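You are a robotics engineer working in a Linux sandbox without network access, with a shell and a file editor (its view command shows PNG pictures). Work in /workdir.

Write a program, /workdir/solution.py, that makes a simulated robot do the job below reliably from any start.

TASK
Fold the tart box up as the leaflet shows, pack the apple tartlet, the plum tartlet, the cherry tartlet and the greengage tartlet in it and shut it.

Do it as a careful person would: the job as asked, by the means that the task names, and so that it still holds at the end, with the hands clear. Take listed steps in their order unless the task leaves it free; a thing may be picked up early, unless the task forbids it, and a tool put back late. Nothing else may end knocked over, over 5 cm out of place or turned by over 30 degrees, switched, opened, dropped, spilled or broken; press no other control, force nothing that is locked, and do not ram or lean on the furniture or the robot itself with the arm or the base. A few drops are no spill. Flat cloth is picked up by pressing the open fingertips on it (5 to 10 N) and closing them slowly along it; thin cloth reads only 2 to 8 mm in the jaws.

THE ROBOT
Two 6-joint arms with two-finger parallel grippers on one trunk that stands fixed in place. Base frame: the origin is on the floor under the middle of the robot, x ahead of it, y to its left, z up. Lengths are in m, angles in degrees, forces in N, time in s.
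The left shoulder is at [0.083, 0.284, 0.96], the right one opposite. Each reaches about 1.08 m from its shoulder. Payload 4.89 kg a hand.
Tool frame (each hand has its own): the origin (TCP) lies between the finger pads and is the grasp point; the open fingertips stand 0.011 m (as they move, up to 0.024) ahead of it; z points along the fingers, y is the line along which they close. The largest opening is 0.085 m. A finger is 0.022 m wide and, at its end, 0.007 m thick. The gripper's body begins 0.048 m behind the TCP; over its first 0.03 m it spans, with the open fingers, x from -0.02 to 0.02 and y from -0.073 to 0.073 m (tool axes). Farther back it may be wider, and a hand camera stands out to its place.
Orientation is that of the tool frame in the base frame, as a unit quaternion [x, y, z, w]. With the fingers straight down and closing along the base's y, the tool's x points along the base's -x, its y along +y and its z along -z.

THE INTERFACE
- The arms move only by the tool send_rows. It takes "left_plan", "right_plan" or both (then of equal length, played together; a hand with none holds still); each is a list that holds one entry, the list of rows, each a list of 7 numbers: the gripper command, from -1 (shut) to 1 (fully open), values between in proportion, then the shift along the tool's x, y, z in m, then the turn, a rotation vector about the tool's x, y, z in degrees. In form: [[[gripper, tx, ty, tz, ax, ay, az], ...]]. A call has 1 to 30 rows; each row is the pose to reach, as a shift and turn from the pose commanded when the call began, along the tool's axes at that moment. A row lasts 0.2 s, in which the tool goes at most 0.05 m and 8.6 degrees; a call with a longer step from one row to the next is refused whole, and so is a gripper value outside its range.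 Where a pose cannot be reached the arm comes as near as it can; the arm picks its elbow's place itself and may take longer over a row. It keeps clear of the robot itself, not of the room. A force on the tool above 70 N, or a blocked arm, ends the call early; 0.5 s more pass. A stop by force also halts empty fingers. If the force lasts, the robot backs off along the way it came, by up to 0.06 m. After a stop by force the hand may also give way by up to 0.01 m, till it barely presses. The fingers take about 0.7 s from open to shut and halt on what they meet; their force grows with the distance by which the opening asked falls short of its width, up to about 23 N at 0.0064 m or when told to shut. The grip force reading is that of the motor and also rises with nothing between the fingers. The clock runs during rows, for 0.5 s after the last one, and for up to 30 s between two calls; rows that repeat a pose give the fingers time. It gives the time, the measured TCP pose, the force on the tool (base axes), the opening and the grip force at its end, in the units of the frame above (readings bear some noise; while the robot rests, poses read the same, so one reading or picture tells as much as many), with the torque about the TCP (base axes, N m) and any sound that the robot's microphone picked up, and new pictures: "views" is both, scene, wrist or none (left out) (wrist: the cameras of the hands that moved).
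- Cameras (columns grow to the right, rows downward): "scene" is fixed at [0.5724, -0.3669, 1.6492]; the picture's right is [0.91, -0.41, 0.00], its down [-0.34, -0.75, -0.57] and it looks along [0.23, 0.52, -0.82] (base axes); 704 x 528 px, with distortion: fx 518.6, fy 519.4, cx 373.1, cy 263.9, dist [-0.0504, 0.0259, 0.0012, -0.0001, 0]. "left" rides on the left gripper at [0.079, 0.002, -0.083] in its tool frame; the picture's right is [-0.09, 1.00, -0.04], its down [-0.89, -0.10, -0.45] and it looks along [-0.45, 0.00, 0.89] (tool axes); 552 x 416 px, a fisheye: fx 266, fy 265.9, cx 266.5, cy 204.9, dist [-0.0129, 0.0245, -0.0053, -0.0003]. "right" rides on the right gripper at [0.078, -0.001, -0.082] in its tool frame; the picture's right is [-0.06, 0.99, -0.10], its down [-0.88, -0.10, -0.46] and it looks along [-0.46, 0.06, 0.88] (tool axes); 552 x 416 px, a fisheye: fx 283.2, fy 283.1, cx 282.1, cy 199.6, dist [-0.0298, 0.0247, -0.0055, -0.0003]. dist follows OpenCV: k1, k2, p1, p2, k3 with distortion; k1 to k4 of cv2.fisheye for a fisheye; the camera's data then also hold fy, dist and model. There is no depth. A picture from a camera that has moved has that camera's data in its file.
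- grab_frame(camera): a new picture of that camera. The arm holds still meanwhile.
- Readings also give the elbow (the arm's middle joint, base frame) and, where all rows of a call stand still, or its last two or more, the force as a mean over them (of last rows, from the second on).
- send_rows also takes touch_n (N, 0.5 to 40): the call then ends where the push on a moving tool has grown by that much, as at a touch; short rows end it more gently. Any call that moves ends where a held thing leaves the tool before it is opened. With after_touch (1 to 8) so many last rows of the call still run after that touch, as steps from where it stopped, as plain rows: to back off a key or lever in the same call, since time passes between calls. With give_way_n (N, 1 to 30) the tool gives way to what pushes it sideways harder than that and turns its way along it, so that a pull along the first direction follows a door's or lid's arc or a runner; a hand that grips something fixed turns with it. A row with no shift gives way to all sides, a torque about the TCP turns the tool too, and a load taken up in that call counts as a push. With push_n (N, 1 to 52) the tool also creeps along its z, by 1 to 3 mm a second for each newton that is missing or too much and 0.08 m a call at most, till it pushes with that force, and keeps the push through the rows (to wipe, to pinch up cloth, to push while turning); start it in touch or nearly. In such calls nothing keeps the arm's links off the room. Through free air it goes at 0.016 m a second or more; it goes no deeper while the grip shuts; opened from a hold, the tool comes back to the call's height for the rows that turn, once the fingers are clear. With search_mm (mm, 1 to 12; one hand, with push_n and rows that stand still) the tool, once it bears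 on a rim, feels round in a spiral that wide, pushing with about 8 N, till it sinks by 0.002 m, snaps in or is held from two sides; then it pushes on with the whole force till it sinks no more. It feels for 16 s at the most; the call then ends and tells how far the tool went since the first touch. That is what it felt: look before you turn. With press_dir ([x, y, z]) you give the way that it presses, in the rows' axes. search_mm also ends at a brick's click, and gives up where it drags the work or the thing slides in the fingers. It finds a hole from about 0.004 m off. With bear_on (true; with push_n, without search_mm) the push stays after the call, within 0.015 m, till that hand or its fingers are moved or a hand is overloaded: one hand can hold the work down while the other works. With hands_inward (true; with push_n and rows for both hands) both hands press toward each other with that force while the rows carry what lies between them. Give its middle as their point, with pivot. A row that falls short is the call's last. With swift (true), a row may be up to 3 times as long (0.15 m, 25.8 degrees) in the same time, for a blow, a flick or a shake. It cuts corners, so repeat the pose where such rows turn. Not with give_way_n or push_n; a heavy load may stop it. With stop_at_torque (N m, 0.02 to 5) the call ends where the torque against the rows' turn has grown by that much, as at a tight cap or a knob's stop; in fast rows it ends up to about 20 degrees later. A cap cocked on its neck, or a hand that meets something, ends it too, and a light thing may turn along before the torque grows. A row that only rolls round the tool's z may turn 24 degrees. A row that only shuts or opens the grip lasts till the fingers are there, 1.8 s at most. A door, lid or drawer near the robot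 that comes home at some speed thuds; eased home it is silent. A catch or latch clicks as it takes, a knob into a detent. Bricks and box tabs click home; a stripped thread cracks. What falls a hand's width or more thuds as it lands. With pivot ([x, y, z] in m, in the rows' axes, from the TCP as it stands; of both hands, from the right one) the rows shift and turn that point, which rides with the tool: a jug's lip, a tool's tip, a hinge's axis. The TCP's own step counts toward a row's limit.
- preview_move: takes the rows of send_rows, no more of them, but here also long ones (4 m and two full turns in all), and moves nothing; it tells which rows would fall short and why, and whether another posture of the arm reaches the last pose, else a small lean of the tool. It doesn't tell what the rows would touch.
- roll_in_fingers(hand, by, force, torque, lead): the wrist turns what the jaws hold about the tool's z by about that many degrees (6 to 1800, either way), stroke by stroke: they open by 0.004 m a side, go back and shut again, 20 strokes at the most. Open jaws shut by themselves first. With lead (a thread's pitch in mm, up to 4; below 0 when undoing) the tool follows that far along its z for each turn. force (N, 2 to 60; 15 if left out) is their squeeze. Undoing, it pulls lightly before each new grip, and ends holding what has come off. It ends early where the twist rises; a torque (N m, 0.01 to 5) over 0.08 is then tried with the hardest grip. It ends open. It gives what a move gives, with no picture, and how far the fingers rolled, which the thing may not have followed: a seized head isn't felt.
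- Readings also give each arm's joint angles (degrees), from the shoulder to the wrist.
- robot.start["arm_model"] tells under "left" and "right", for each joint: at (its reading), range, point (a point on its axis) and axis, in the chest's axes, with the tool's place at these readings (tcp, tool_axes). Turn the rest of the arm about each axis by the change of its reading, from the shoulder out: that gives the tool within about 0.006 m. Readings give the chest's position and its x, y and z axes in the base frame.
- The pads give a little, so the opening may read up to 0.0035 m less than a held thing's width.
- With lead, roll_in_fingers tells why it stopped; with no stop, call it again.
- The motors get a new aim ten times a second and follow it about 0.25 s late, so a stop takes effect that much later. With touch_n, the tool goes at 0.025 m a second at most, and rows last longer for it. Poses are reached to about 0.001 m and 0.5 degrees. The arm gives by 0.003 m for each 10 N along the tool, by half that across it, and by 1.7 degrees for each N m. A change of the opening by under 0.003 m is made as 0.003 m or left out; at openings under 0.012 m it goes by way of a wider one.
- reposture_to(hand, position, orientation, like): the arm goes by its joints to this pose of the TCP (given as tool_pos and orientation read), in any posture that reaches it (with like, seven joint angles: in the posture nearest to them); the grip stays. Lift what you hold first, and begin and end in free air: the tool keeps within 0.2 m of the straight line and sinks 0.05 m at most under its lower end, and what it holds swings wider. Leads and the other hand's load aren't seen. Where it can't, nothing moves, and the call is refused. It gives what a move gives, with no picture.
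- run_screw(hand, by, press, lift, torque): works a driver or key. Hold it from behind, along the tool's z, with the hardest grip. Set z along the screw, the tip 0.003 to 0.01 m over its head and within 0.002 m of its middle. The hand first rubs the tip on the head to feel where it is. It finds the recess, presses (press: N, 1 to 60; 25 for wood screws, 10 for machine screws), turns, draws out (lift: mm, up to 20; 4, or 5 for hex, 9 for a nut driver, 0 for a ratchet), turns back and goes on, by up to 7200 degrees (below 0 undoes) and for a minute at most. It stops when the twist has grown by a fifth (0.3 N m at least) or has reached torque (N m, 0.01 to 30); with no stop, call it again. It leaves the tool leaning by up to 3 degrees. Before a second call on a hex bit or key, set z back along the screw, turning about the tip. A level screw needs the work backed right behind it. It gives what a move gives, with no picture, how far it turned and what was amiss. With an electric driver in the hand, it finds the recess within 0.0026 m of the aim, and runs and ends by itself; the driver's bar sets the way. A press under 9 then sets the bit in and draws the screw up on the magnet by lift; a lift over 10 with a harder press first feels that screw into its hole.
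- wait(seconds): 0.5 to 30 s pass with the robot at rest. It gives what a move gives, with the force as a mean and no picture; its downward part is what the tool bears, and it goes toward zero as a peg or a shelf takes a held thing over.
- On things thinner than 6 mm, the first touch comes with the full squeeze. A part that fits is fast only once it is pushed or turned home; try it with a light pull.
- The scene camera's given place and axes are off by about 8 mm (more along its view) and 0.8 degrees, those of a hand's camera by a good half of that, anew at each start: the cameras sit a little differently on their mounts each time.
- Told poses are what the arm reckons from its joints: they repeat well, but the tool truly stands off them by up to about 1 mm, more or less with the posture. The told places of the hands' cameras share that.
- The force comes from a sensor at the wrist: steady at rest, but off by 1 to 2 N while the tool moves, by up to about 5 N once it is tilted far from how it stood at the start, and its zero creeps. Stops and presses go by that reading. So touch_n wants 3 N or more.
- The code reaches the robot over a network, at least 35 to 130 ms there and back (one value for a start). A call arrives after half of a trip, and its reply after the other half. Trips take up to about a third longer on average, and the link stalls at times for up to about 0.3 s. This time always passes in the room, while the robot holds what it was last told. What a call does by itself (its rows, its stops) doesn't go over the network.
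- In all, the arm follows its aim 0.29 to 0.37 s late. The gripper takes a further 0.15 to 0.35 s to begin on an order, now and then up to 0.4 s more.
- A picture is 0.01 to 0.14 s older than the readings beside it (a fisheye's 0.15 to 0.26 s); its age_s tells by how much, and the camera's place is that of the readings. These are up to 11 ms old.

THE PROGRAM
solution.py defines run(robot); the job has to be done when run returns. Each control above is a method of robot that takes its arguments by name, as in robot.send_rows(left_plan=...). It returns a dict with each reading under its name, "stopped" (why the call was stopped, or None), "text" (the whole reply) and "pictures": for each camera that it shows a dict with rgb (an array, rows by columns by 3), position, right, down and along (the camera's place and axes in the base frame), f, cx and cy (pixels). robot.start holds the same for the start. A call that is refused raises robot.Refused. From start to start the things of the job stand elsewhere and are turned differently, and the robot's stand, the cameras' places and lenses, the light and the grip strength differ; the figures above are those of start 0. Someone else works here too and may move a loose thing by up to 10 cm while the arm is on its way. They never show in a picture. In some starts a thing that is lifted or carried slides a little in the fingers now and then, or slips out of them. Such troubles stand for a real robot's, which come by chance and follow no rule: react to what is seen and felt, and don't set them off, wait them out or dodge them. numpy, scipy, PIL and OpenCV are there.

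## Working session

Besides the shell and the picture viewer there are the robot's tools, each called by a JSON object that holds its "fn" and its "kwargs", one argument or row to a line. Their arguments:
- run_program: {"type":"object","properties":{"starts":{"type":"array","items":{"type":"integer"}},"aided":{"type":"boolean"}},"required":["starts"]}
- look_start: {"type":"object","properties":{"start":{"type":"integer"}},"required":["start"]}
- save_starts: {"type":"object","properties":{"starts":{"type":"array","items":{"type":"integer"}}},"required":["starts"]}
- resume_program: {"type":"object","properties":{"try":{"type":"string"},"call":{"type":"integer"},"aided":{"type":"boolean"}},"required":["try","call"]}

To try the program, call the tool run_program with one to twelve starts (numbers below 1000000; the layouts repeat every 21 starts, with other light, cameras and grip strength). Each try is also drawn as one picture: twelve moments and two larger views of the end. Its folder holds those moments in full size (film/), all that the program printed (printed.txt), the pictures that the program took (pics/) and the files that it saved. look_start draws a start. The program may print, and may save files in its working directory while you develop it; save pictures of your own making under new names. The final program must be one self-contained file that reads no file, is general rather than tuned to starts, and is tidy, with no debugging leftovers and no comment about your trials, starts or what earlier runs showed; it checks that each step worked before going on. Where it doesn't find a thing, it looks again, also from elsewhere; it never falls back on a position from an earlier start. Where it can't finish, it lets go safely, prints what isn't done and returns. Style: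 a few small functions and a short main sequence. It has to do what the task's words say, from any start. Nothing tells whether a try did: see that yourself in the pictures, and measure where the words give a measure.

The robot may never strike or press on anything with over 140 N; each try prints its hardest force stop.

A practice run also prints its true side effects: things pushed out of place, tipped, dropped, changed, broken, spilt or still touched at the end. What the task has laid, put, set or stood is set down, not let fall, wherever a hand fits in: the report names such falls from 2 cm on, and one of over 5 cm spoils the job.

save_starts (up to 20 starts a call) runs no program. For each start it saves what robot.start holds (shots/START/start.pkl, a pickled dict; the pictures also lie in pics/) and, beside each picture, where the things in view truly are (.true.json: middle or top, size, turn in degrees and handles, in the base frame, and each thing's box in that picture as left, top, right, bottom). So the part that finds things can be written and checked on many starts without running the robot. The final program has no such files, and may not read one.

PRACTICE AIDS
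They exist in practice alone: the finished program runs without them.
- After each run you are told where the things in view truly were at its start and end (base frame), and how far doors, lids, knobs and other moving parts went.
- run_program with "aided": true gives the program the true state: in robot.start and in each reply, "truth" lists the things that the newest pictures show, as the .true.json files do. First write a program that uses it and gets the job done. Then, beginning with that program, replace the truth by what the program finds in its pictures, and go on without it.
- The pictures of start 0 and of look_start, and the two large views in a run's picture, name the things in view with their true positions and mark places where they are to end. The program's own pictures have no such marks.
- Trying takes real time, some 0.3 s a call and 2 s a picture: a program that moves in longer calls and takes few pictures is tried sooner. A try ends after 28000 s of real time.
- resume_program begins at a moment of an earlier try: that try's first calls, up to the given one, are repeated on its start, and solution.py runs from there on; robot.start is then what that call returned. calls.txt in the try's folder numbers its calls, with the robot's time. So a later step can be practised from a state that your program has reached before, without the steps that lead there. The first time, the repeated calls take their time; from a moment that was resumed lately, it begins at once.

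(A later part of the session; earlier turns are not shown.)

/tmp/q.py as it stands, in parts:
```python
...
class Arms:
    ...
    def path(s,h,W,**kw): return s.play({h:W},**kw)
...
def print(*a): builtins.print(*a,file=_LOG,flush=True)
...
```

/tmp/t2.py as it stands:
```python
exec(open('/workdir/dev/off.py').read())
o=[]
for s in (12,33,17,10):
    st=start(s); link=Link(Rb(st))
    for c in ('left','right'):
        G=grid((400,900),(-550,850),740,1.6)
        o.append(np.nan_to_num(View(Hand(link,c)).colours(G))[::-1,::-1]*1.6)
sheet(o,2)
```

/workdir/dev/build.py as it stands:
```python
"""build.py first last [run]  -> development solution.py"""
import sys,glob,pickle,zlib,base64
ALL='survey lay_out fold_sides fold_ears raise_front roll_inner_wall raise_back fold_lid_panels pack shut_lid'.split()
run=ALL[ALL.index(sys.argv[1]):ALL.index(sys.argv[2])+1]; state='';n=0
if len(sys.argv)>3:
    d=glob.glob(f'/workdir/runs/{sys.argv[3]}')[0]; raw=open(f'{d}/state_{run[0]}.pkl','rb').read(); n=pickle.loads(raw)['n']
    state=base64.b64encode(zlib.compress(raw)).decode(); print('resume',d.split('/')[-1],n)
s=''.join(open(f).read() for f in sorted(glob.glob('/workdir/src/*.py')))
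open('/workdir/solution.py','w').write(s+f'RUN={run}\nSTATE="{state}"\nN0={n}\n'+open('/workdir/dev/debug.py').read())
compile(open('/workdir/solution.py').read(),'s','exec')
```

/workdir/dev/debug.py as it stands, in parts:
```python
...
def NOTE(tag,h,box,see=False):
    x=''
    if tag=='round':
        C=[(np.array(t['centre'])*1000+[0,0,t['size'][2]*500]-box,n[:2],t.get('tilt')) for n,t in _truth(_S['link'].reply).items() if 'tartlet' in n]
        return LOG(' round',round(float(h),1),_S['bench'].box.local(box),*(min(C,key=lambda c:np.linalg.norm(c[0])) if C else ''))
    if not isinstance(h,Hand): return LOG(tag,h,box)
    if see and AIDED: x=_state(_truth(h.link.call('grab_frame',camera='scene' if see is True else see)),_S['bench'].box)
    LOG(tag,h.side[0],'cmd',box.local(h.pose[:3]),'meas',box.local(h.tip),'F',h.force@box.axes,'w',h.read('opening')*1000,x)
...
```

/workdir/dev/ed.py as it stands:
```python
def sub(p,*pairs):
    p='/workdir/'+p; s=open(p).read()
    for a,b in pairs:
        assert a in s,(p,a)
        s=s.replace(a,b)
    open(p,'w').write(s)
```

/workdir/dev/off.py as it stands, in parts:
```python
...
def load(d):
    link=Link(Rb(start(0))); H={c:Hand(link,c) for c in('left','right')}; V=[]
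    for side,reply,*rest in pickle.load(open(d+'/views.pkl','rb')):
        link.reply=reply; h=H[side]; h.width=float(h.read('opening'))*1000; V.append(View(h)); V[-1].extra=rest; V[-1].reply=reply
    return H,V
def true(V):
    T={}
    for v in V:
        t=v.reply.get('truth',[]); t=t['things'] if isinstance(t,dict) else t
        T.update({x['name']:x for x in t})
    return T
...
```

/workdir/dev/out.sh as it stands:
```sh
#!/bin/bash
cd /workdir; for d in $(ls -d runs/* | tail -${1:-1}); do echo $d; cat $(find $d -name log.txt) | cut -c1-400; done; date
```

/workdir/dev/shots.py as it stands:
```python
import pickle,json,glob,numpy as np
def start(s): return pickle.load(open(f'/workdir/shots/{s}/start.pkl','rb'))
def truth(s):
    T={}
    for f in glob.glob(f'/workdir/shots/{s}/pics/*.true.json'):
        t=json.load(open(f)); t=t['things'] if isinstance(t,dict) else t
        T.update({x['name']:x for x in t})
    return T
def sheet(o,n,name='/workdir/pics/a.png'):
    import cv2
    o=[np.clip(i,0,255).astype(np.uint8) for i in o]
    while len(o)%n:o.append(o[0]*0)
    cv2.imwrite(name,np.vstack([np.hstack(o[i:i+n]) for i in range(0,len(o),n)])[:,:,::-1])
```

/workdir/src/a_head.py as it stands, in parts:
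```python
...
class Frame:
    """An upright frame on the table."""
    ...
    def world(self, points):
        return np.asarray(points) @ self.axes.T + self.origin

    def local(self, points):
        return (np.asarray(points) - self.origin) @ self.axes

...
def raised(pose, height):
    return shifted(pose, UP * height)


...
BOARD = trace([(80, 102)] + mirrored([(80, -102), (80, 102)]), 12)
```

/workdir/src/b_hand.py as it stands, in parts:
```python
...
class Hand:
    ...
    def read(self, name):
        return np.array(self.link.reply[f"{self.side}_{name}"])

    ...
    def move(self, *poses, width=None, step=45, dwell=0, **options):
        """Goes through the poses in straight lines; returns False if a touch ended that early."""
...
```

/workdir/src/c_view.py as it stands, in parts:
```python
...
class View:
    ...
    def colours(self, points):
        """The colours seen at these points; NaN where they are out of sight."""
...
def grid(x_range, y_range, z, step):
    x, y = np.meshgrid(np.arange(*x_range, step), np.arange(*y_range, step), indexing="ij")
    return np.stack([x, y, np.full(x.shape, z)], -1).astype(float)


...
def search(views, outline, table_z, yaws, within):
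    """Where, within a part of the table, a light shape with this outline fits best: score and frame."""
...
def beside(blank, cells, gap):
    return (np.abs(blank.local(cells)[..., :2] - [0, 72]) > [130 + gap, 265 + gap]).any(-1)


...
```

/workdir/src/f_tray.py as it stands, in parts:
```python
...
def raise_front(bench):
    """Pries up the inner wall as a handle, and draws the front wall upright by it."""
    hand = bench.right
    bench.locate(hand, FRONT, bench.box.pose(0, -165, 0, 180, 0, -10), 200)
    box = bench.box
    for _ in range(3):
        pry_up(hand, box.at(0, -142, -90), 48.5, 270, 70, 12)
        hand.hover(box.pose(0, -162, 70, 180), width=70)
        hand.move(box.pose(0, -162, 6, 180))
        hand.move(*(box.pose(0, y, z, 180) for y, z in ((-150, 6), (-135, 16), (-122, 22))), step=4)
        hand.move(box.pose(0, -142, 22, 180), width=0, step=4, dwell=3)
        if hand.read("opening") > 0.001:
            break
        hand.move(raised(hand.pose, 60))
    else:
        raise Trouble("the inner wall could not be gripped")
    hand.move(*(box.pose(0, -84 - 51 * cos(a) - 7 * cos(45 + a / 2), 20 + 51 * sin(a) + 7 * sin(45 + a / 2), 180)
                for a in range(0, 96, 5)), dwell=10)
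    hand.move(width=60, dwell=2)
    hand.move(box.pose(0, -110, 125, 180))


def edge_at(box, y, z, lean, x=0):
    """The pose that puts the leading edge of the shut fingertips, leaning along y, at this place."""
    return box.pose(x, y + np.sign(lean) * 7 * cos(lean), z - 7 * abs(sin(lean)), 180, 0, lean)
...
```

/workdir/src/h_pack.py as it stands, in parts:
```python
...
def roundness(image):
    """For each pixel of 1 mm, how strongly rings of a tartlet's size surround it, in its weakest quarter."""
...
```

View /workdir/runs/047_start3/film.png

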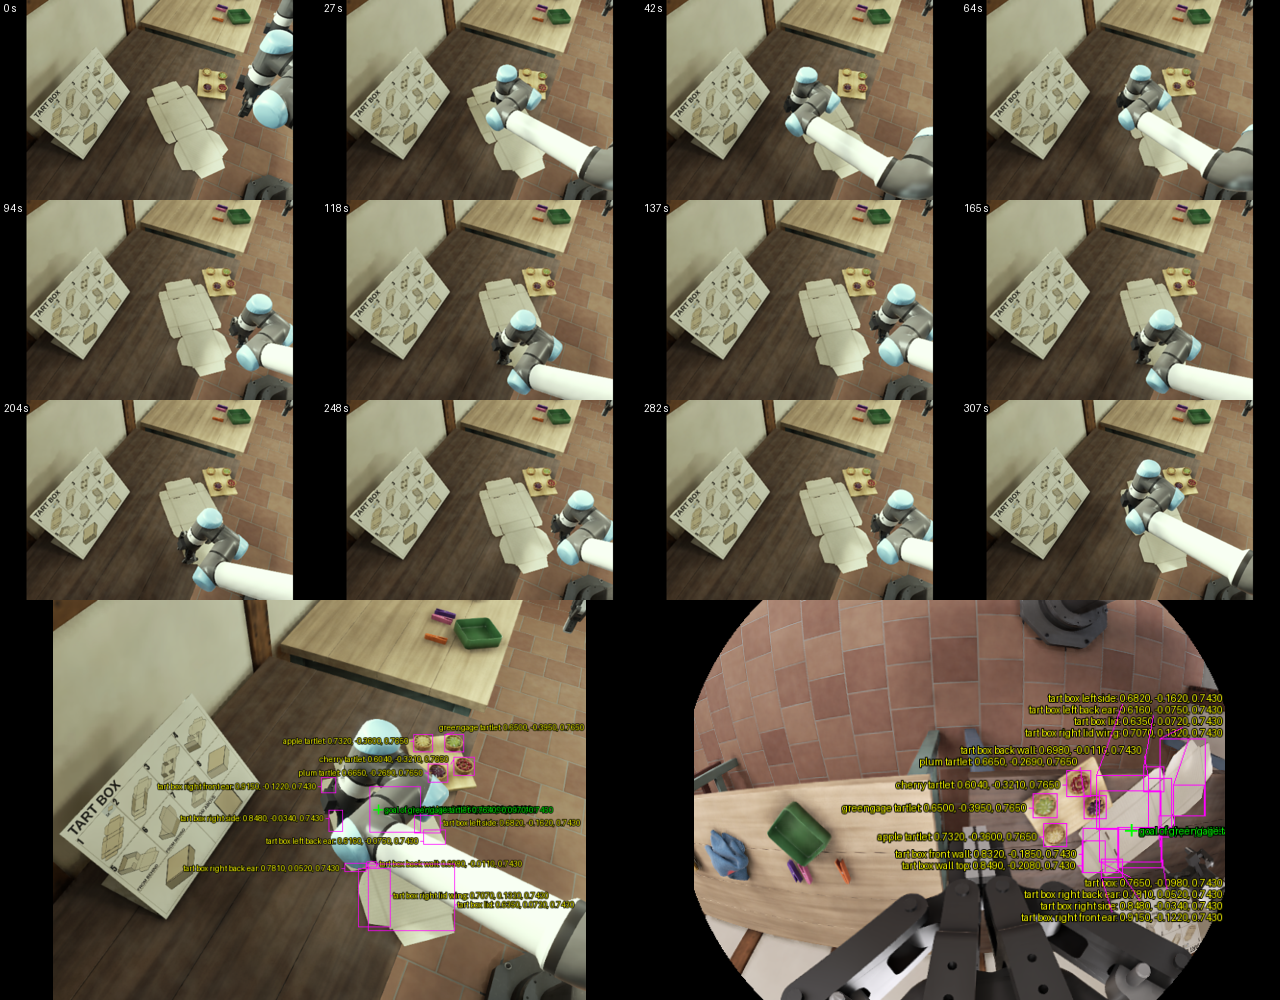

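```bash
cd /workdir && cat dev/t2.py; ls shots | tr '\n' ' '; python - <<'EOF'
import sys; sys.path.insert(0,'dev')
from shots import *
np.set_printoptions(precision=0,suppress=True)
import os
for s in range(21):
    r=[]
    for k in (s,s+21):
        if not os.path.exists(f'shots/{k}'): continue
        T=truth(k); b=T['tart box']; t=np.array([T[n]['centre'] for n in T if 'tartlet' in n and 'goal' not in n])*1000
        r.append(f"{k:2d} box {np.array(b['centre'])*1000} {b['yaw']:4.0f} tarts {t.mean(0)[:2]} n{len(t)}")
    print(' | '.join(r))
EOF
ls runs/*/state_lay_out.pkl | tr '\n' ' '
```

```text
exec(open('/workdir/dev/off.py').read())
View.behind_fingers0=View.behind_fingers
class B: pass
o=[]; rng=np.random.default_rng(1)
for s in eval(sys.argv[1]):
    st=start(s); z=truth(s)['tart box']['centre'][2]*1000-1.5
    link=Link(Rb(st)); b=B(); b.left,b.right=Hand(link,'left'),Hand(link,'right'); V=[View(b.left),View(b.right)]
    View.behind_fingers=lambda s,p:False
    f=search(V,BLANK,740,(-400,900),range(0,360,3)); f.origin[2]=z; f,sh=fit(V,f,BLANK,calibrate=True)
    p=search(V,BOARD,z,(-650,200),range(0,180,5)); p,ps=fit(V,p,BOARD,(10,6))
    View.behind_fingers=View.behind_fingers0
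    b.room=Room(V,f,p); b.box=f; marks=[]; t0=time.time(); n=0
    while folding_margins(b,place_of(b.box)).min()<0 and n<12:
        m,i,w,O,T=plan_push(b); n+=1
        print('   ',m,np.round(O[-1]),round(np.angle(T[-1],deg=True)),'risk',push_risks(b,np.array([m]),np.array([i]),O[None],T[None]))
        for a in(-46j,46j): q=O+T*(m+a*i); marks.append((np.c_[q.real,q.imag],(255,0,0)))
        e=O[-1]+complex(*rng.normal(0,4,2)); b.box=Frame(e.real,e.imag,z,np.angle(T[-1],deg=True)+rng.normal(0,1.5))
    print(s,'pushes',n,folding_margins(b,place_of(b.box)).T,round(time.time()-t0,1),b.room.edge.origin)
    View.behind_fingers=lambda s,p:False
    im=draw(V,z,b.room,marks+[(b.box.world(BLANK[0]),(0,255,0))]); cv2.putText(im,f'{s}: {n}',(5,20),0,.6,(255,255,0),2); o.append(im)
sheet(o,4)
0 1 10 11 12 13 14 15 16 17 18 19 2 20 21 22 23 24 25 26 27 28 29 3 30 31 32 33 34 35 36 37 38 39 4 5 6 7 8 9  0 box [833. 425. 740.] -178 tarts [ 908. -168.] n4 | 21 box [833. 425. 740.] -178 tarts [ 908. -168.] n4
 1 box [801. 137. 748.]  -11 tarts [ 816. -246.] n4 | 22 box [801. 138. 748.]  -11 tarts [ 816. -246.] n4
 2 box [796. 131. 747.]   15 tarts [ 843. -323.] n4 | 23 box [796. 131. 747.]   15 tarts [ 843. -323.] n4
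 3 box [806. -45. 743.]   47 tarts [ 694. -298.] n4 | 24 box [806. -45. 743.]   47 tarts [ 694. -298.] n4
 4 box [811.  59. 734.]  -12 tarts [ 824. -256.] n4 | 25 box [811.  59. 734.]  -12 tarts [ 824. -256.] n4
 5 box [812. 378. 737.]   23 tarts [958. -36.] n4 | 26 box [812. 378. 737.]   23 tarts [958. -36.] n4
 6 box [814. 111. 737.]    0 tarts [ 798. -234.] n4 | 27 box [814. 111. 737.]    0 tarts [ 798. -234.] n4
 7 box [757. 136. 750.]   30 tarts [ 934. -289.] n4 | 28 box [757. 135. 750.]   30 tarts [ 934. -289.] n4
 8 box [815.  90. 734.]   34 tarts [ 893. -247.] n4 | 29 box [815.  90. 734.]   34 tarts [ 893. -247.] n4
 9 box [763. 236. 732.]  -26 tarts [ 880. -149.] n4 | 30 box [763. 236. 732.]  -26 tarts [ 880. -149.] n4
10 box [746. 252. 741.]   16 tarts [823. -84.] n4 | 31 box [746. 252. 741.]   16 tarts [823. -84.] n4
11 box [791. 231. 734.]  173 tarts [1006. -209.] n4 | 32 box [791. 231. 734.]  173 tarts [1006. -208.] n4
12 box [726. 116. 741.]   -9 tarts [ 995. -191.] n4 | 33 box [726. 116. 741.]   -9 tarts [ 995. -191.] n4
13 box [809. 498. 740.] -176 tarts [894. -39.] n4 | 34 box [809. 498. 740.] -176 tarts [894. -39.] n4
14 box [768. 201. 734.]  -34 tarts [ 727. -423.] n4 | 35 box [768. 201. 734.]  -34 tarts [ 727. -423.] n4
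15 box [755. 265. 749.]  -18 tarts [ 823. -161.] n4 | 36 box [755. 265. 749.]  -18 tarts [ 823. -161.] n4
16 box [772. 359. 739.]   46 tarts [950. -24.] n4 | 37 box [772. 359. 739.]   46 tarts [950. -24.] n4
17 box [697. 223. 737.]   -8 tarts [ 821. -149.] n4 | 38 box [697. 223. 737.]   -8 tarts [ 821. -149.] n4
18 box [752. 286. 748.]   42 tarts [808. -49.] n4 | 39 box [752. 286. 748.]   42 tarts [808. -49.] n4
19 box [741. 286. 739.]   17 tarts [ 825. -182.] n4
20 box [731.  65. 738.]   -4 tarts [ 911. -205.] n4
runs/038_start0/state_lay_out.pkl runs/038_start10/state_lay_out.pkl runs/038_start5/state_lay_out.pkl runs/042_start1/state_lay_out.pkl runs/042_start10/state_lay_out.pkl runs/042_start11/state_lay_out.pkl runs/042_start12/state_lay_out.pkl runs/042_start14/state_lay_out.pkl runs/042_start19/state_lay_out.pkl runs/042_start5/state_lay_out.pkl runs/042_start6/state_lay_out.pkl runs/047_start1/state_lay_out.pkl runs/047_start11/state_lay_out.pkl runs/047_start2/state_lay_out.pkl runs/047_start3/state_lay_out.pkl runs/047_start4/state_lay_out.pkl runs/047_start5/state_lay_out.pkl runs/047_start6/state_lay_out.pkl runs/047_start7/state_lay_out.pkl runs/047_start8/state_lay_out.pkl runs/047_start9/state_lay_out.pkl 
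```

```bash
cd /workdir && cp -r src /tmp/src047 && python - <<'EOF'
import sys; sys.path.insert(0,'dev')
from ed import sub
sub('src/f_tray.py',
("""                for a in range(0, 96, 5)), dwell=10)
    hand.move(width=60, dwell=2)
""","""                for a in range(0, 96, 5)), dwell=10)
    NOTE("drawn", hand, box)
    NOTE("pin", bench.left, box, True)
    hand.move(width=60, dwell=2)
    NOTE("open", hand, box)
    NOTE("pin", bench.left, box)
"""),
("""        if hand.read("opening") > 0.001:
            break
        hand.move(raised(hand.pose, 60))""","""        NOTE("gripped", hand, box)
        NOTE("pin", bench.left, box, True)
        if hand.read("opening") > 0.001:
            break
        hand.move(raised(hand.pose, 60))"""))
EOF
python dev/build.py raise_front raise_front 047_start6; sed -n 118,123p runs/047_start6/calls.txt | cut -c1-300
```

```text
resume 047_start6 107
118 292.5 s send_rows
119 295.0 s send_rows
120 301.7 s send_rows
121 302.7 s send_rows
122 302.8 s grab_frame
123 302.9 s grab_frame
```

{"fn": "resume_program", "kwargs": {
  "try": "047_start6",
  "call": 107,
  "aided": true
}}

```text
start 6: the program ran to its end; ended at 303 s after 17 calls; force stops 0; side effects: tart box is still touched; picture: runs/048_start6/film.png
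truly, at the start (base frame, m): tart box middle [0.814, 0.111, 0.737], turned 0.0 degrees; apple tartlet middle [0.748, -0.185, 0.758], turned 106.0 degrees; tart box inside top [0.814, 0.113, 0.739], turned 0.0 degrees; plum tartlet middle [0.852, -0.193, 0.758], turned -134.0 degrees; cherry tartlet middle [0.84, -0.28, 0.758], turned 82.0 degrees; greengage tartlet middle [0.753, -0.28, 0.758], turned -70.0 degrees; tart box left side middle [0.709, 0.111, 0.737], turned to -0.0 degrees (shut 90.0, open 0.0); tart box left back ear middle [0.71, 0.221, 0.737], turned to 0.0 degrees (shut 90.0, open 0.0); tart box left front ear middle [0.708, 0.001, 0.737], turned to -0.0 degrees (shut 90.0, open 0.0); pastry board middle [0.805, -0.246, 0.741], turned 6.0 degrees; tart box left lid wing middle [0.721, 0.329, 0.737], turned to 0.0 degrees (shut 90.0, open 0.0); tart box back wall middle [0.814, 0.221, 0.737], turned to -0.0 degrees (shut 90.0, open 0.0); tart box front wall middle [0.813, 0.001, 0.737], turned to -0.0 degrees (shut 90.0, open 0.0); tart box wall top middle [0.813, -0.028, 0.737], turned to -0.0 degrees (shut 90.0, open 0.0); tart box inner wall middle [0.813, -0.056, 0.737], turned to -0.0 degrees (shut 90.0, open 0.0); tart box lid middle [0.815, 0.325, 0.737], turned to 0.0 degrees (shut 90.0, open 0.0)
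truly, at the end (base frame, m): tart box middle [0.771, 0.192, 0.737], turned 1.0 degrees; apple tartlet middle [0.748, -0.185, 0.758], turned 106.0 degrees; tart box inside top [0.771, 0.194, 0.739], turned 1.0 degrees; plum tartlet middle [0.852, -0.193, 0.758], turned -134.0 degrees; cherry tartlet middle [0.84, -0.28, 0.758], turned 82.0 degrees; greengage tartlet middle [0.753, -0.28, 0.758], turned -70.0 degrees; tart box back wall middle [0.769, 0.302, 0.737], turned to 0.4 degrees (shut 90.0, open 0.0); tart box left back ear middle [0.712, 0.275, 0.769], turned to 83.9 degrees (shut 90.0, open 0.0); tart box right back ear middle [0.828, 0.276, 0.769], turned to 84.8 degrees (shut 90.0, open 0.0); tart box inner wall middle [0.773, 0.059, 0.803], turned to 19.5 degrees (shut 90.0, open 0.0); tart box left side middle [0.686, 0.191, 0.762], turned to 76.2 degrees (shut 90.0, open 0.0); tart box right side middle [0.857, 0.193, 0.762], turned to 74.5 degrees (shut 90.0, open 0.0); tart box wall top middle [0.773, 0.07, 0.777], turned to 2.1 degrees (shut 90.0, open 0.0); tart box front wall middle [0.772, 0.09, 0.756], turned to 46.4 degrees (shut 90.0, open 0.0); tart box right front ear middle [0.83, 0.109, 0.769], turned to 83.7 degrees (shut 90.0, open 0.0); tart box left front ear middle [0.715, 0.107, 0.769], turned to 82.6 degrees (shut 90.0, open 0.0)
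truly, parts that move: tart box left side turns from 90 (shut) to 0 (open) degrees: -0 at the start, -0 to 134.4 on the way, 76.2 at the end; tart box left back ear turns from 90 (shut) to 0 (open) degrees: 0 at the start, -0.4 to 143.9 on the way, 83.9 at the end; tart box left front ear turns from 90 (shut) to 0 (open) degrees: -0 at the start, -0.4 to 141.6 on the way, 82.6 at the end; tart box left lid wing turns from 90 (shut) to 0 (open) degrees: 0 at the start, 0 to 0 on the way, 0 at the end; tart box back wall turns from 90 (shut) to 0 (open) degrees: -0 at the start, -0 to 3 on the way, 0.4 at the end; tart box front wall turns from 90 (shut) to 0 (open) degrees: -0 at the start, -0.1 to 89 on the way, 46.4 at the end; tart box wall top turns from 90 (shut) to 0 (open) degrees: -0 at the start, -2 to 11.9 on the way, 2.1 at the end; tart box inner wall turns from 90 (shut) to 0 (open) degrees: -0 at the start, -0 to 65 on the way, 19.5 at the end
```

```bash
cd /workdir && dev/out.sh | cut -c1-220
```

```text
runs/048_start6
#108 273s locate [770.9 190.6 735.7] 1.4 moved [-1.   0.4] -0.1 share 1.0 true [-0.2  1.3 -0.2] -0.4 tilt 0 LBE=84 LFE=83 LS=77 RBE=85 RFE=84 RS=74
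#110 277s down r cmd [60.5 -0.  -2.5] meas [60.4  0.2  0.5] F [ 0.3 -1.2  6.7] w 0.0 
#112 280s edge r cmd [48.2 -0.  -2.5] meas [53.   0.6  0.3] F [11.7 -2.2  7.2] w 0.0 
#113 284s lifted r cmd [19.3 -0.  39.6] meas [22.3  0.9 45.3] F [ 8.5 -1.1 11.5] w 0.0 
#118 294s gripped r cmd [   0. -142.   22.] meas [   0.9 -138.9   21.4] F [ 0.4  7.8 -3.5] w 3.0 
#119 294s pin l cmd [ 0.5 40.6  6.7] meas [ 0.7 41.6  6.6] F [-2.9 -1.  45.9] w 0.0 true [ 0.1  1.4 -0.2] -0.7 tilt 0 FW=12 IW=65 LBE=84 LFE=83 LS=77 RBE=85 RFE=84 RS=74 WT=12
#120 301s drawn r cmd [  0.  -79.2  77.8] meas [  1.2 -80.8  74.6] F [ 0.6 -2.8 -7.7] w 3.3 
#121 301s pin l cmd [ 0.5 40.6  6.7] meas [ 0.7 41.6  8.3] F [-3.4  0.2 45.2] w 0.0 true [0.1 1.4 3.8] -0.7 tilt 3 BW=3 FW=89 LBE=84 LFE=89 LS=76 RBE=85 RFE=89 RS=74 WT=-2
#122 302s open r cmd [  0.  -79.2  77.8] meas [  0.5 -79.5  78.5] F [-0.3 -0.2  0.4] w 59.9 
#122 302s pin l cmd [ 0.5 40.6  6.7] meas [ 0.4 41.7  6.5] F [-2.6 -0.3 43.6] w 0.0 
#124 303s == done raise_front true [ 0.1  1.4 -0.2] -0.7 tilt 0 FW=46 IW=20 LBE=84 LFE=83 LS=76 RBE=85 RFE=84 RS=74 WT=2
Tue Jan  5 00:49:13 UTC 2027
```

```bash
cd /workdir && cat > dev/t8.py <<'EOF'
exec(open('/workdir/dev/off.py').read())
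NOTE=lambda *a:None
R=[]
for d in sorted(glob.glob('/workdir/runs/04[3-7]*')):
    if not os.path.exists(d+'/views.pkl'): continue
    H,V=load(d); P=[v for v in V if v.extra[2]=='pack' and v.width<5]
    n=0
    for v in P[::2]:
        v.hand.mount=v.extra[0]; b=Frame(*v.extra[1])
        tray=np.abs(b.local(v.tip)[:2]).max()<80
        T=[np.array(t['centre'])*1000 for k,t in true([v]).items() if 'tartlet' in k and 'goal' not in k]
        c=b.world([0,3,23]) if tray else (np.mean([t for t in T if np.abs(b.local(t)[:2]).max()>90] or T,0)*[1,1,0]+[0,0,b.origin[2]+30])
        span=90 if tray else 150
        cells=grid((-span,span),(-span,span),0,1)+c; im=v.colours(cells); sc=roundness(im)
        L=np.log(im+20); sat=gaussian_filter(np.nan_to_num(np.ptp(L,axis=-1)),9)
        while sc.max()>1.3:
            i=sc.argmax(); p=cells.reshape(-1,3)[i]
            e=min([np.linalg.norm((t-p)[:2]) for t in T]+[999])
            R.append((d[-11:],tray,e<12,sc.max(),sat.ravel()[i])); sc[np.linalg.norm(cells-p,axis=-1)<45]=0
for d in sorted({r[0] for r in R}):
    s=d
    for tray in(1,0):
        for real in(1,0):
            a=np.array([r[3:] for r in R if r[0]==d and r[1]==tray and r[2]==real])
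            if len(a): s+=f" | {'tray' if tray else 'board'} {'REAL' if real else 'false'} n{len(a)} sc {a[:,0].min():.1f}-{a[:,0].max():.1f} sat {a[:,1].min():.2f}-{a[:,1].max():.2f}"
    print(s)
EOF
time python dev/t8.py
```

```text
/047_start1 | tray REAL n9 sc 3.5-4.5 sat 0.47-0.85 | tray false n17 sc 1.3-1.9 sat 0.07-0.20 | board REAL n5 sc 3.0-4.5 sat 0.63-0.83
/047_start2 | tray false n16 sc 1.6-2.0 sat 0.22-0.24
/047_start4 | tray REAL n10 sc 3.2-3.9 sat 0.38-0.83 | tray false n11 sc 1.4-2.1 sat 0.11-0.29 | board REAL n4 sc 2.7-3.6 sat 0.37-0.82
/047_start5 | tray REAL n26 sc 3.2-4.5 sat 0.70-0.90 | tray false n20 sc 1.3-2.0 sat 0.11-0.23 | board REAL n2 sc 2.0-3.9 sat 0.63-0.82 | board false n1 sc 1.5-1.5 sat 0.16-0.16
/047_start7 | tray false n18 sc 1.4-2.3 sat 0.20-0.24
/047_start9 | tray false n12 sc 1.4-2.2 sat 0.27-0.32 | board REAL n4 sc 3.0-4.6 sat 0.40-0.89
045_start12 | tray REAL n29 sc 3.6-4.3 sat 0.57-0.79 | tray false n15 sc 1.4-1.6 sat 0.23-0.25
046_start12 | tray REAL n15 sc 3.9-4.4 sat 0.44-0.80 | tray false n5 sc 1.4-1.7 sat 0.23-0.25
047_start11 | tray false n11 sc 1.4-1.7 sat 0.13-0.16 | board REAL n31 sc 1.6-3.8 sat 0.38-0.82 | board false n2 sc 1.3-1.9 sat 0.36-0.72
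real	1m2.186s
user	1m1.663s
sys	0m0.380s
```

```bash
cd /workdir && python - <<'EOF'
import sys; sys.path.insert(0,'dev')
from ed import sub
sub('dev/t8.py',("cells=grid((-span,span),(-span,span),0,1)+c;","cells=b.world(grid((-74,75),(-70,76),23,1)) if tray else grid((-span,span),(-span,span),0,1)+c;"),("while sc.max()>1.3:","while sc.max()>(0.5 if tray else 1.3):"),("        T=[np","        if not tray: continue\n        T=[np"),("P[::2]","P"))
EOF
time python dev/t8.py
```

```text
/047_start1 | tray REAL n20 sc 3.1-4.5 sat 0.47-0.85 | tray false n67 sc 0.5-1.7 sat 0.06-0.24
/047_start2 | tray false n48 sc 0.5-1.7 sat 0.21-0.23
/047_start4 | tray REAL n10 sc 3.2-3.9 sat 0.39-0.83 | tray false n24 sc 0.5-1.4 sat 0.10-0.31
/047_start5 | tray REAL n46 sc 1.1-4.5 sat 0.57-0.90 | tray false n53 sc 0.5-1.3 sat 0.09-0.48
/047_start7 | tray false n42 sc 0.5-1.6 sat 0.09-0.24
/047_start9 | tray REAL n1 sc 3.8-3.8 sat 0.49-0.49 | tray false n37 sc 0.5-1.8 sat 0.19-0.33
045_start12 | tray REAL n29 sc 3.6-4.4 sat 0.57-0.79 | tray false n77 sc 0.5-0.9 sat 0.16-0.26
046_start12 | tray REAL n15 sc 3.8-4.3 sat 0.44-0.80 | tray false n24 sc 0.5-1.2 sat 0.16-0.26
047_start11 | tray false n48 sc 0.5-1.3 sat 0.14-0.17
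real	0m43.030s
user	0m42.992s
sys	0m0.192s
```

```bash
cd /workdir && grep " edge \[" runs/047_start11/log.txt; cat > dev/t7.py <<'EOF'
exec(open('/workdir/dev/off.py').read())
NOTE=lambda *a:None
o=[]
H,V=load(f'/workdir/runs/047_start11')
d=pickle.load(open('/workdir/runs/047_start11/state_pack.pkl','rb')); board=Frame(*d['board']); print(d['board'])
P=[v for v in V if v.extra[2]=='pack' and v.width<5 and np.abs(Frame(*v.extra[1]).local(v.tip)[:2]).max()>60 or v.extra[2]=='survey' and v.hand.side=='right']
for v in P[:6]:
    v.hand.mount=v.extra[0]; print(v.tip, v.tool[:,2])
    o.append(v.picture['rgb'])
print(true(V)['pastry board'])
sheet(o,3)
EOF
python dev/t7.py
```

```text
#8 25s edge [587.9 160.3 732.3] 1.0 board [1100.4   57.1  732.3] 97
(np.float64(1100.3961002968954), np.float64(57.124631499997584), np.float64(732.3168368404984), np.float64(97.38902128495971))
[ 759.6 -239.9 1050.3] [-0.1 -0.  -1. ]
[ 760.5 -240.1 1049.5] [ 0.3  0.  -0.9]
[1001.1   17.8  918.4] [ 0.6  0.2 -0.8]
[879.7  42.6 944. ] [ 0.2  0.1 -1. ]
[838.1   3.1 946.3] [ 0.1  0.  -1. ]
[998.2  11.  919. ] [ 0.5  0.2 -0.8]
{'name': 'pastry board', 'centre': [1.005, -0.223, 0.739], 'size': [0.165, 0.216, 0.013], 'yaw': -154.0, 'tilt': 0, 'foot_top_z': [0.733, 0.745]}
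```

View /workdir/pics/a.png

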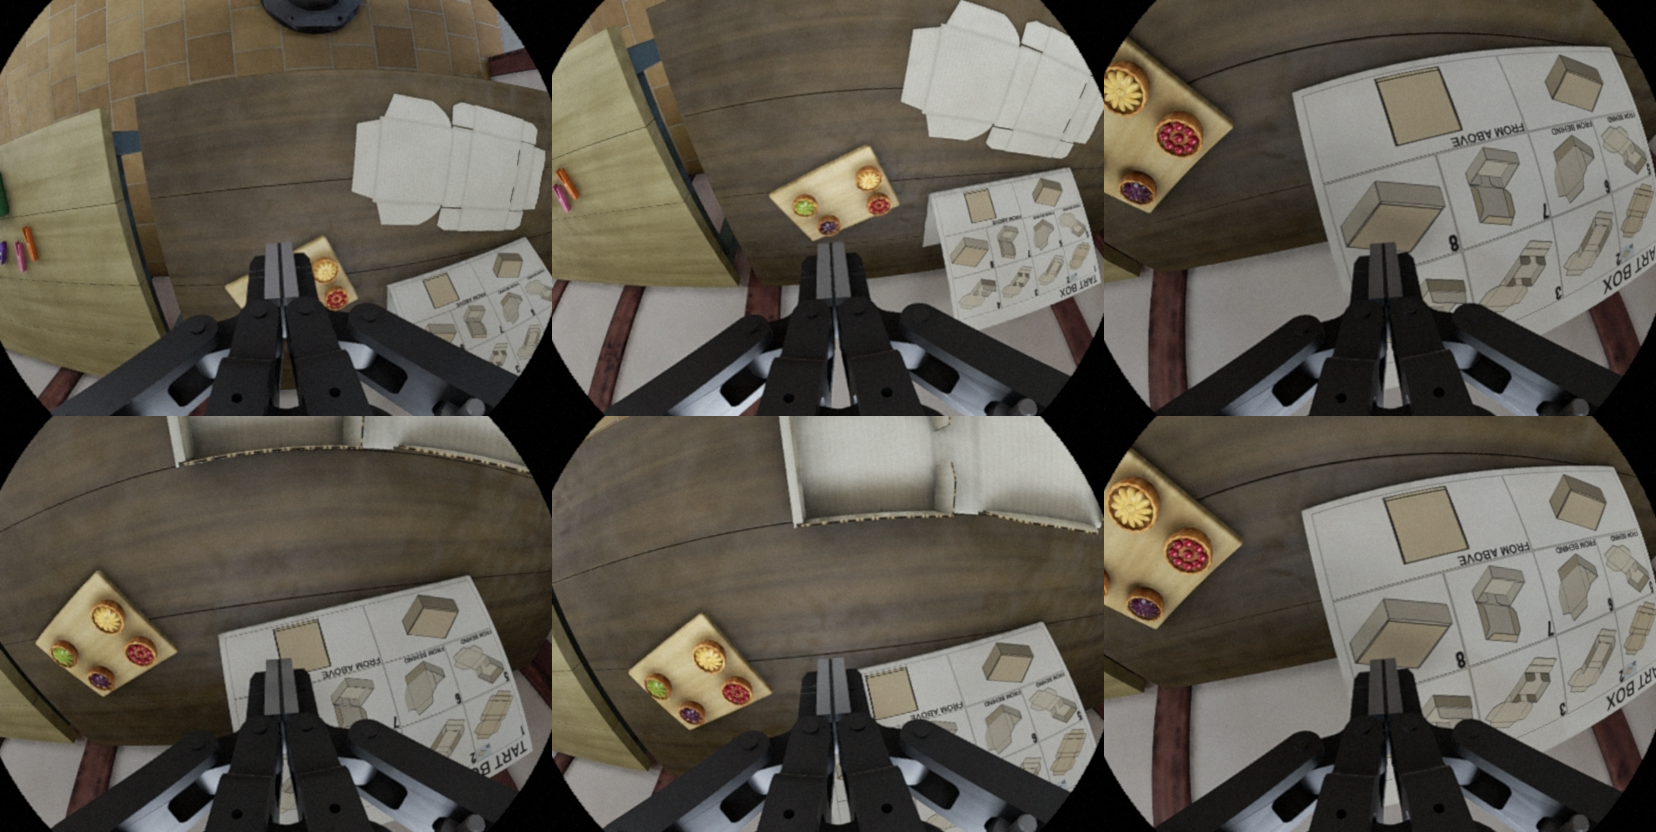

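```bash
cd /workdir && cat > dev/t9.py <<'EOF'
exec(open('/workdir/dev/off.py').read())
NOTE=lambda *a:None
from multiprocessing import Pool
def f(d):
    H,V=load(d); P=[v for v in V if v.hand.side=='right'][:2]
    z=pickle.load(open(d+'/state_lay_out.pkl','rb'))['box'][2]
    s=int(d.split('start')[1])%21
    T=[np.array(t['centre'])*1000 for k,t in truth(s).items() if 'tartlet' in k and 'goal' not in k]
    out=d[-11:]; cells=grid((550,1200),(-600,200),z+30,1); t0=time.time()
    for v in P:
        v.hand.mount=V[5].extra[0] if V[5].hand is v.hand else v.hand.mount
        sc=roundness(v.colours(cells)); out+=' |'
        for _ in range(6):
            i=sc.argmax(); p=cells.reshape(-1,3)[i]
            e=min([np.linalg.norm((t-p)[:2]) for t in T]+[999])
            out+=f" {sc.max():.1f}" if e<20 else f" ({sc.max():.1f})"
            sc[np.linalg.norm(cells-p,axis=-1)<45]=0
    return out+f' {time.time()-t0:.0f}s'
with Pool(4) as p:
    for r in p.map(f,[os.path.dirname(x) for x in sorted(glob.glob('/workdir/runs/*/state_lay_out.pkl'))]): print(r)
EOF
nproc; time python dev/t9.py
```

```text
2
/038_start0 | 2.0 1.5 (1.1) (0.8) (0.7) (0.7) | 3.6 3.2 3.1 2.7 (1.1) (1.1) 24s
038_start10 | 3.6 2.5 2.0 1.6 (1.2) (1.1) | 3.7 2.4 2.1 2.0 (1.6) (1.4) 25s
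/038_start5 | 3.1 1.6 1.6 1.5 (1.2) (1.0) | 3.4 2.4 1.5 1.4 (1.4) (1.2) 24s
/042_start1 | 4.1 3.8 3.7 (1.1) (1.1) (1.0) | 4.7 3.7 3.5 2.6 (1.2) (1.1) 26s
042_start10 | 3.6 1.9 1.8 1.5 (1.1) (1.1) | 3.4 2.7 2.5 1.7 (1.5) (1.4) 23s
042_start11 | (1.7) (1.6) (1.6) (1.3) (1.3) (0.9) | 2.4 2.3 2.1 1.7 (1.7) (1.3) 24s
042_start12 | (2.2) (1.6) (1.5) (1.2) (1.1) (1.1) | 3.7 2.8 2.7 2.3 (1.5) (1.3) 23s
042_start14 | 3.1 2.7 2.4 2.1 (1.1) (1.0) | 3.6 2.9 2.4 (1.5) (1.0) (1.0) 25s
042_start19 | 3.6 (1.4) (1.3) (1.3) (1.3) (1.3) | 3.6 3.1 3.0 (2.3) (1.7) (1.7) 24s
/042_start5 | 3.4 1.6 1.3 (1.3) (1.0) 1.0 | 3.4 2.6 1.9 (1.6) 1.5 (1.2) 23s
/042_start6 | 3.9 3.1 2.7 2.4 (1.3) (1.2) | 3.7 3.2 3.0 2.9 (1.3) (1.2) 24s
/047_start1 | 3.9 3.6 3.4 (1.1) (1.0) (1.0) | 4.7 3.2 3.0 1.9 (1.3) (1.2) 23s
047_start11 | (1.6) (1.6) (1.3) (1.3) (1.3) (1.2) | 2.5 2.2 2.0 1.9 (1.7) (1.3) 24s
/047_start2 | 3.0 2.8 2.2 (1.6) (1.6) (1.5) | 4.1 3.7 3.4 3.1 (1.5) (1.3) 23s
/047_start3 | 4.0 3.8 2.8 2.4 (1.3) (1.3) | 3.7 2.7 2.0 (1.6) (1.4) (1.2) 23s
/047_start4 | 3.9 3.2 2.0 (1.8) (1.6) (1.5) | 3.9 3.2 3.1 2.3 (1.4) (1.4) 23s
/047_start5 | 3.3 1.8 1.6 1.5 (1.2) (1.0) | 3.4 2.5 1.9 (1.8) (1.6) (1.2) 18s
/047_start6 | 3.6 3.0 2.9 (2.0) 1.9 (1.2) | 3.9 3.3 2.9 2.8 (1.3) (1.2) 11s
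/047_start7 | 1.9 (1.9) (1.2) (1.1) (1.0) (0.9) | 3.7 3.4 3.2 2.5 (1.5) (1.5) 16s
/047_start8 | 2.7 2.0 (1.2) (1.2) (1.1) (1.0) | 3.7 2.9 2.6 1.9 (1.4) (1.2) 11s
/047_start9 | 4.5 2.1 (1.5) (1.4) (1.3) (1.2) | 4.1 3.9 2.2 (2.1) 1.9 (1.6) 16s
real	2m5.031s
user	4m4.981s
sys	0m1.559s
```

```bash
cd /workdir && cat > dev/t9.py <<'EOF'
exec(open('/workdir/dev/off.py').read())
NOTE=lambda *a:None
for d in [os.path.dirname(x) for x in sorted(glob.glob('/workdir/runs/*/state_lay_out.pkl'))]:
    H,V=load(d); P=[v for v in V if v.hand.side=='right'][:2]
    box=Frame(*pickle.load(open(d+'/state_lay_out.pkl','rb'))['box']); z=box.origin[2]
    s=int(d.split('start')[1])%21
    T=np.array(truth(s)['pastry board']['centre'])*1000
    out=d[-11:]
    for w,Q in(([1/3]*3,P),([1/3]*3,P[1:]),([1,0,-.8],P),([.5,.5,-.8],P),([.5,.5,-.8],P[1:]),([.5,.5,-1],P)):
        brightness=lambda c:np.log(np.maximum(c@w,0)+8)
        W=lambda c:beside(box,c,15)&(c[...,1]<box.origin[1]-100)
        a=search(Q,BOARD,z,range(0,180,5),lambda c:W(c)&(np.linalg.norm(c-T,axis=-1)<150))[0]
        b=search(Q,BOARD,z,range(0,180,5),lambda c:W(c)&(np.linalg.norm(c-T,axis=-1)>150))[0]
        out+=f' | {a:3.0f} {b:3.0f}'
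    print(out)
EOF
time python dev/t9.py
```

```text
Traceback (most recent call last):
  File "/workdir/dev/t9.py", line 7, in <module>
    T=np.array(truth(s)['pastry board']['centre'])*1000
               ~~~~~~~~^^^^^^^^^^^^^^^^
KeyError: 'pastry board'

real	0m0.429s
user	0m0.562s
sys	0m0.047s
```

```bash
cd /workdir && sed -i "s/T=np.array(truth(s)\['pastry board'\]\['centre'\])\*1000/T=np.mean([t['centre'] for k,t in truth(s).items() if 'tartlet' in k and 'goal' not in k],0)*1000/" dev/t9.py && time python dev/t9.py
```

```text
/038_start0 | 151 119 | 100  65 | 169  88 | 167  96 | 115  67 | 172  75
038_start10 | 226  91 | 125  46 | 192 101 | 210 103 | 117  57 | 160 115
/038_start5 | 188 131 | 116  70 | 192  96 | 192  93 | 119  50 | 193 109
/042_start1 | 211  92 | 123  67 | 221 102 | 222  99 | 128  59 | 224 107
042_start10 | 227  92 | 126  47 | 193 100 | 211 102 | 118  57 | 160 114
042_start11 |  96 101 |  96  77 | 104 103 | 102 100 | 102  61 | 100 109
042_start12 | 116  94 | 112  56 | 120  91 | 119  90 | 114  50 | 119  88
042_start14 | 186  91 |  77  65 | 166  92 | 185  89 |  78  62 | 183  89
042_start19 | 226  98 | 128  51 | 227  96 | 228  93 | 128  57 | 226 105
/042_start5 | 187 131 | 115  71 | 192  96 | 192  93 | 118  50 | 193 109
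/042_start6 | 215 103 | 119  54 | 157  95 | 163  92 |  85  55 | 116  94
/047_start1 | 212  91 | 124  68 | 221 101 | 223  98 | 129  59 | 225 106
047_start11 |  96 101 |  96  77 | 104 103 | 102 100 | 102  61 | 100 109
/047_start2 | 164  89 | 105  52 | 163 110 | 159 108 | 104  54 | 144 114
/047_start3 | 163  87 |  62  49 | 169  96 | 175  94 |  66  49 | 178  93
/047_start4 | 183  93 | 109  52 | 184 110 | 189 105 | 112  55 | 189 107
/047_start5 | 188 131 | 115  70 | 192  96 | 192  93 | 118  50 | 193 109
/047_start6 | 215 104 | 121  53 | 159  96 | 168  93 |  90  55 | 120  96
/047_start7 | 130  77 | 109  44 | 137  99 | 142  93 | 112  48 | 150 101
/047_start8 | 169  90 | 107  49 | 185 105 | 187 102 | 121  55 | 191 104
/047_start9 | 196  88 | 125  70 | 200  89 | 200  83 | 127  61 | 201  81
real	1m37.915s
user	1m37.501s
sys	0m0.508s
```

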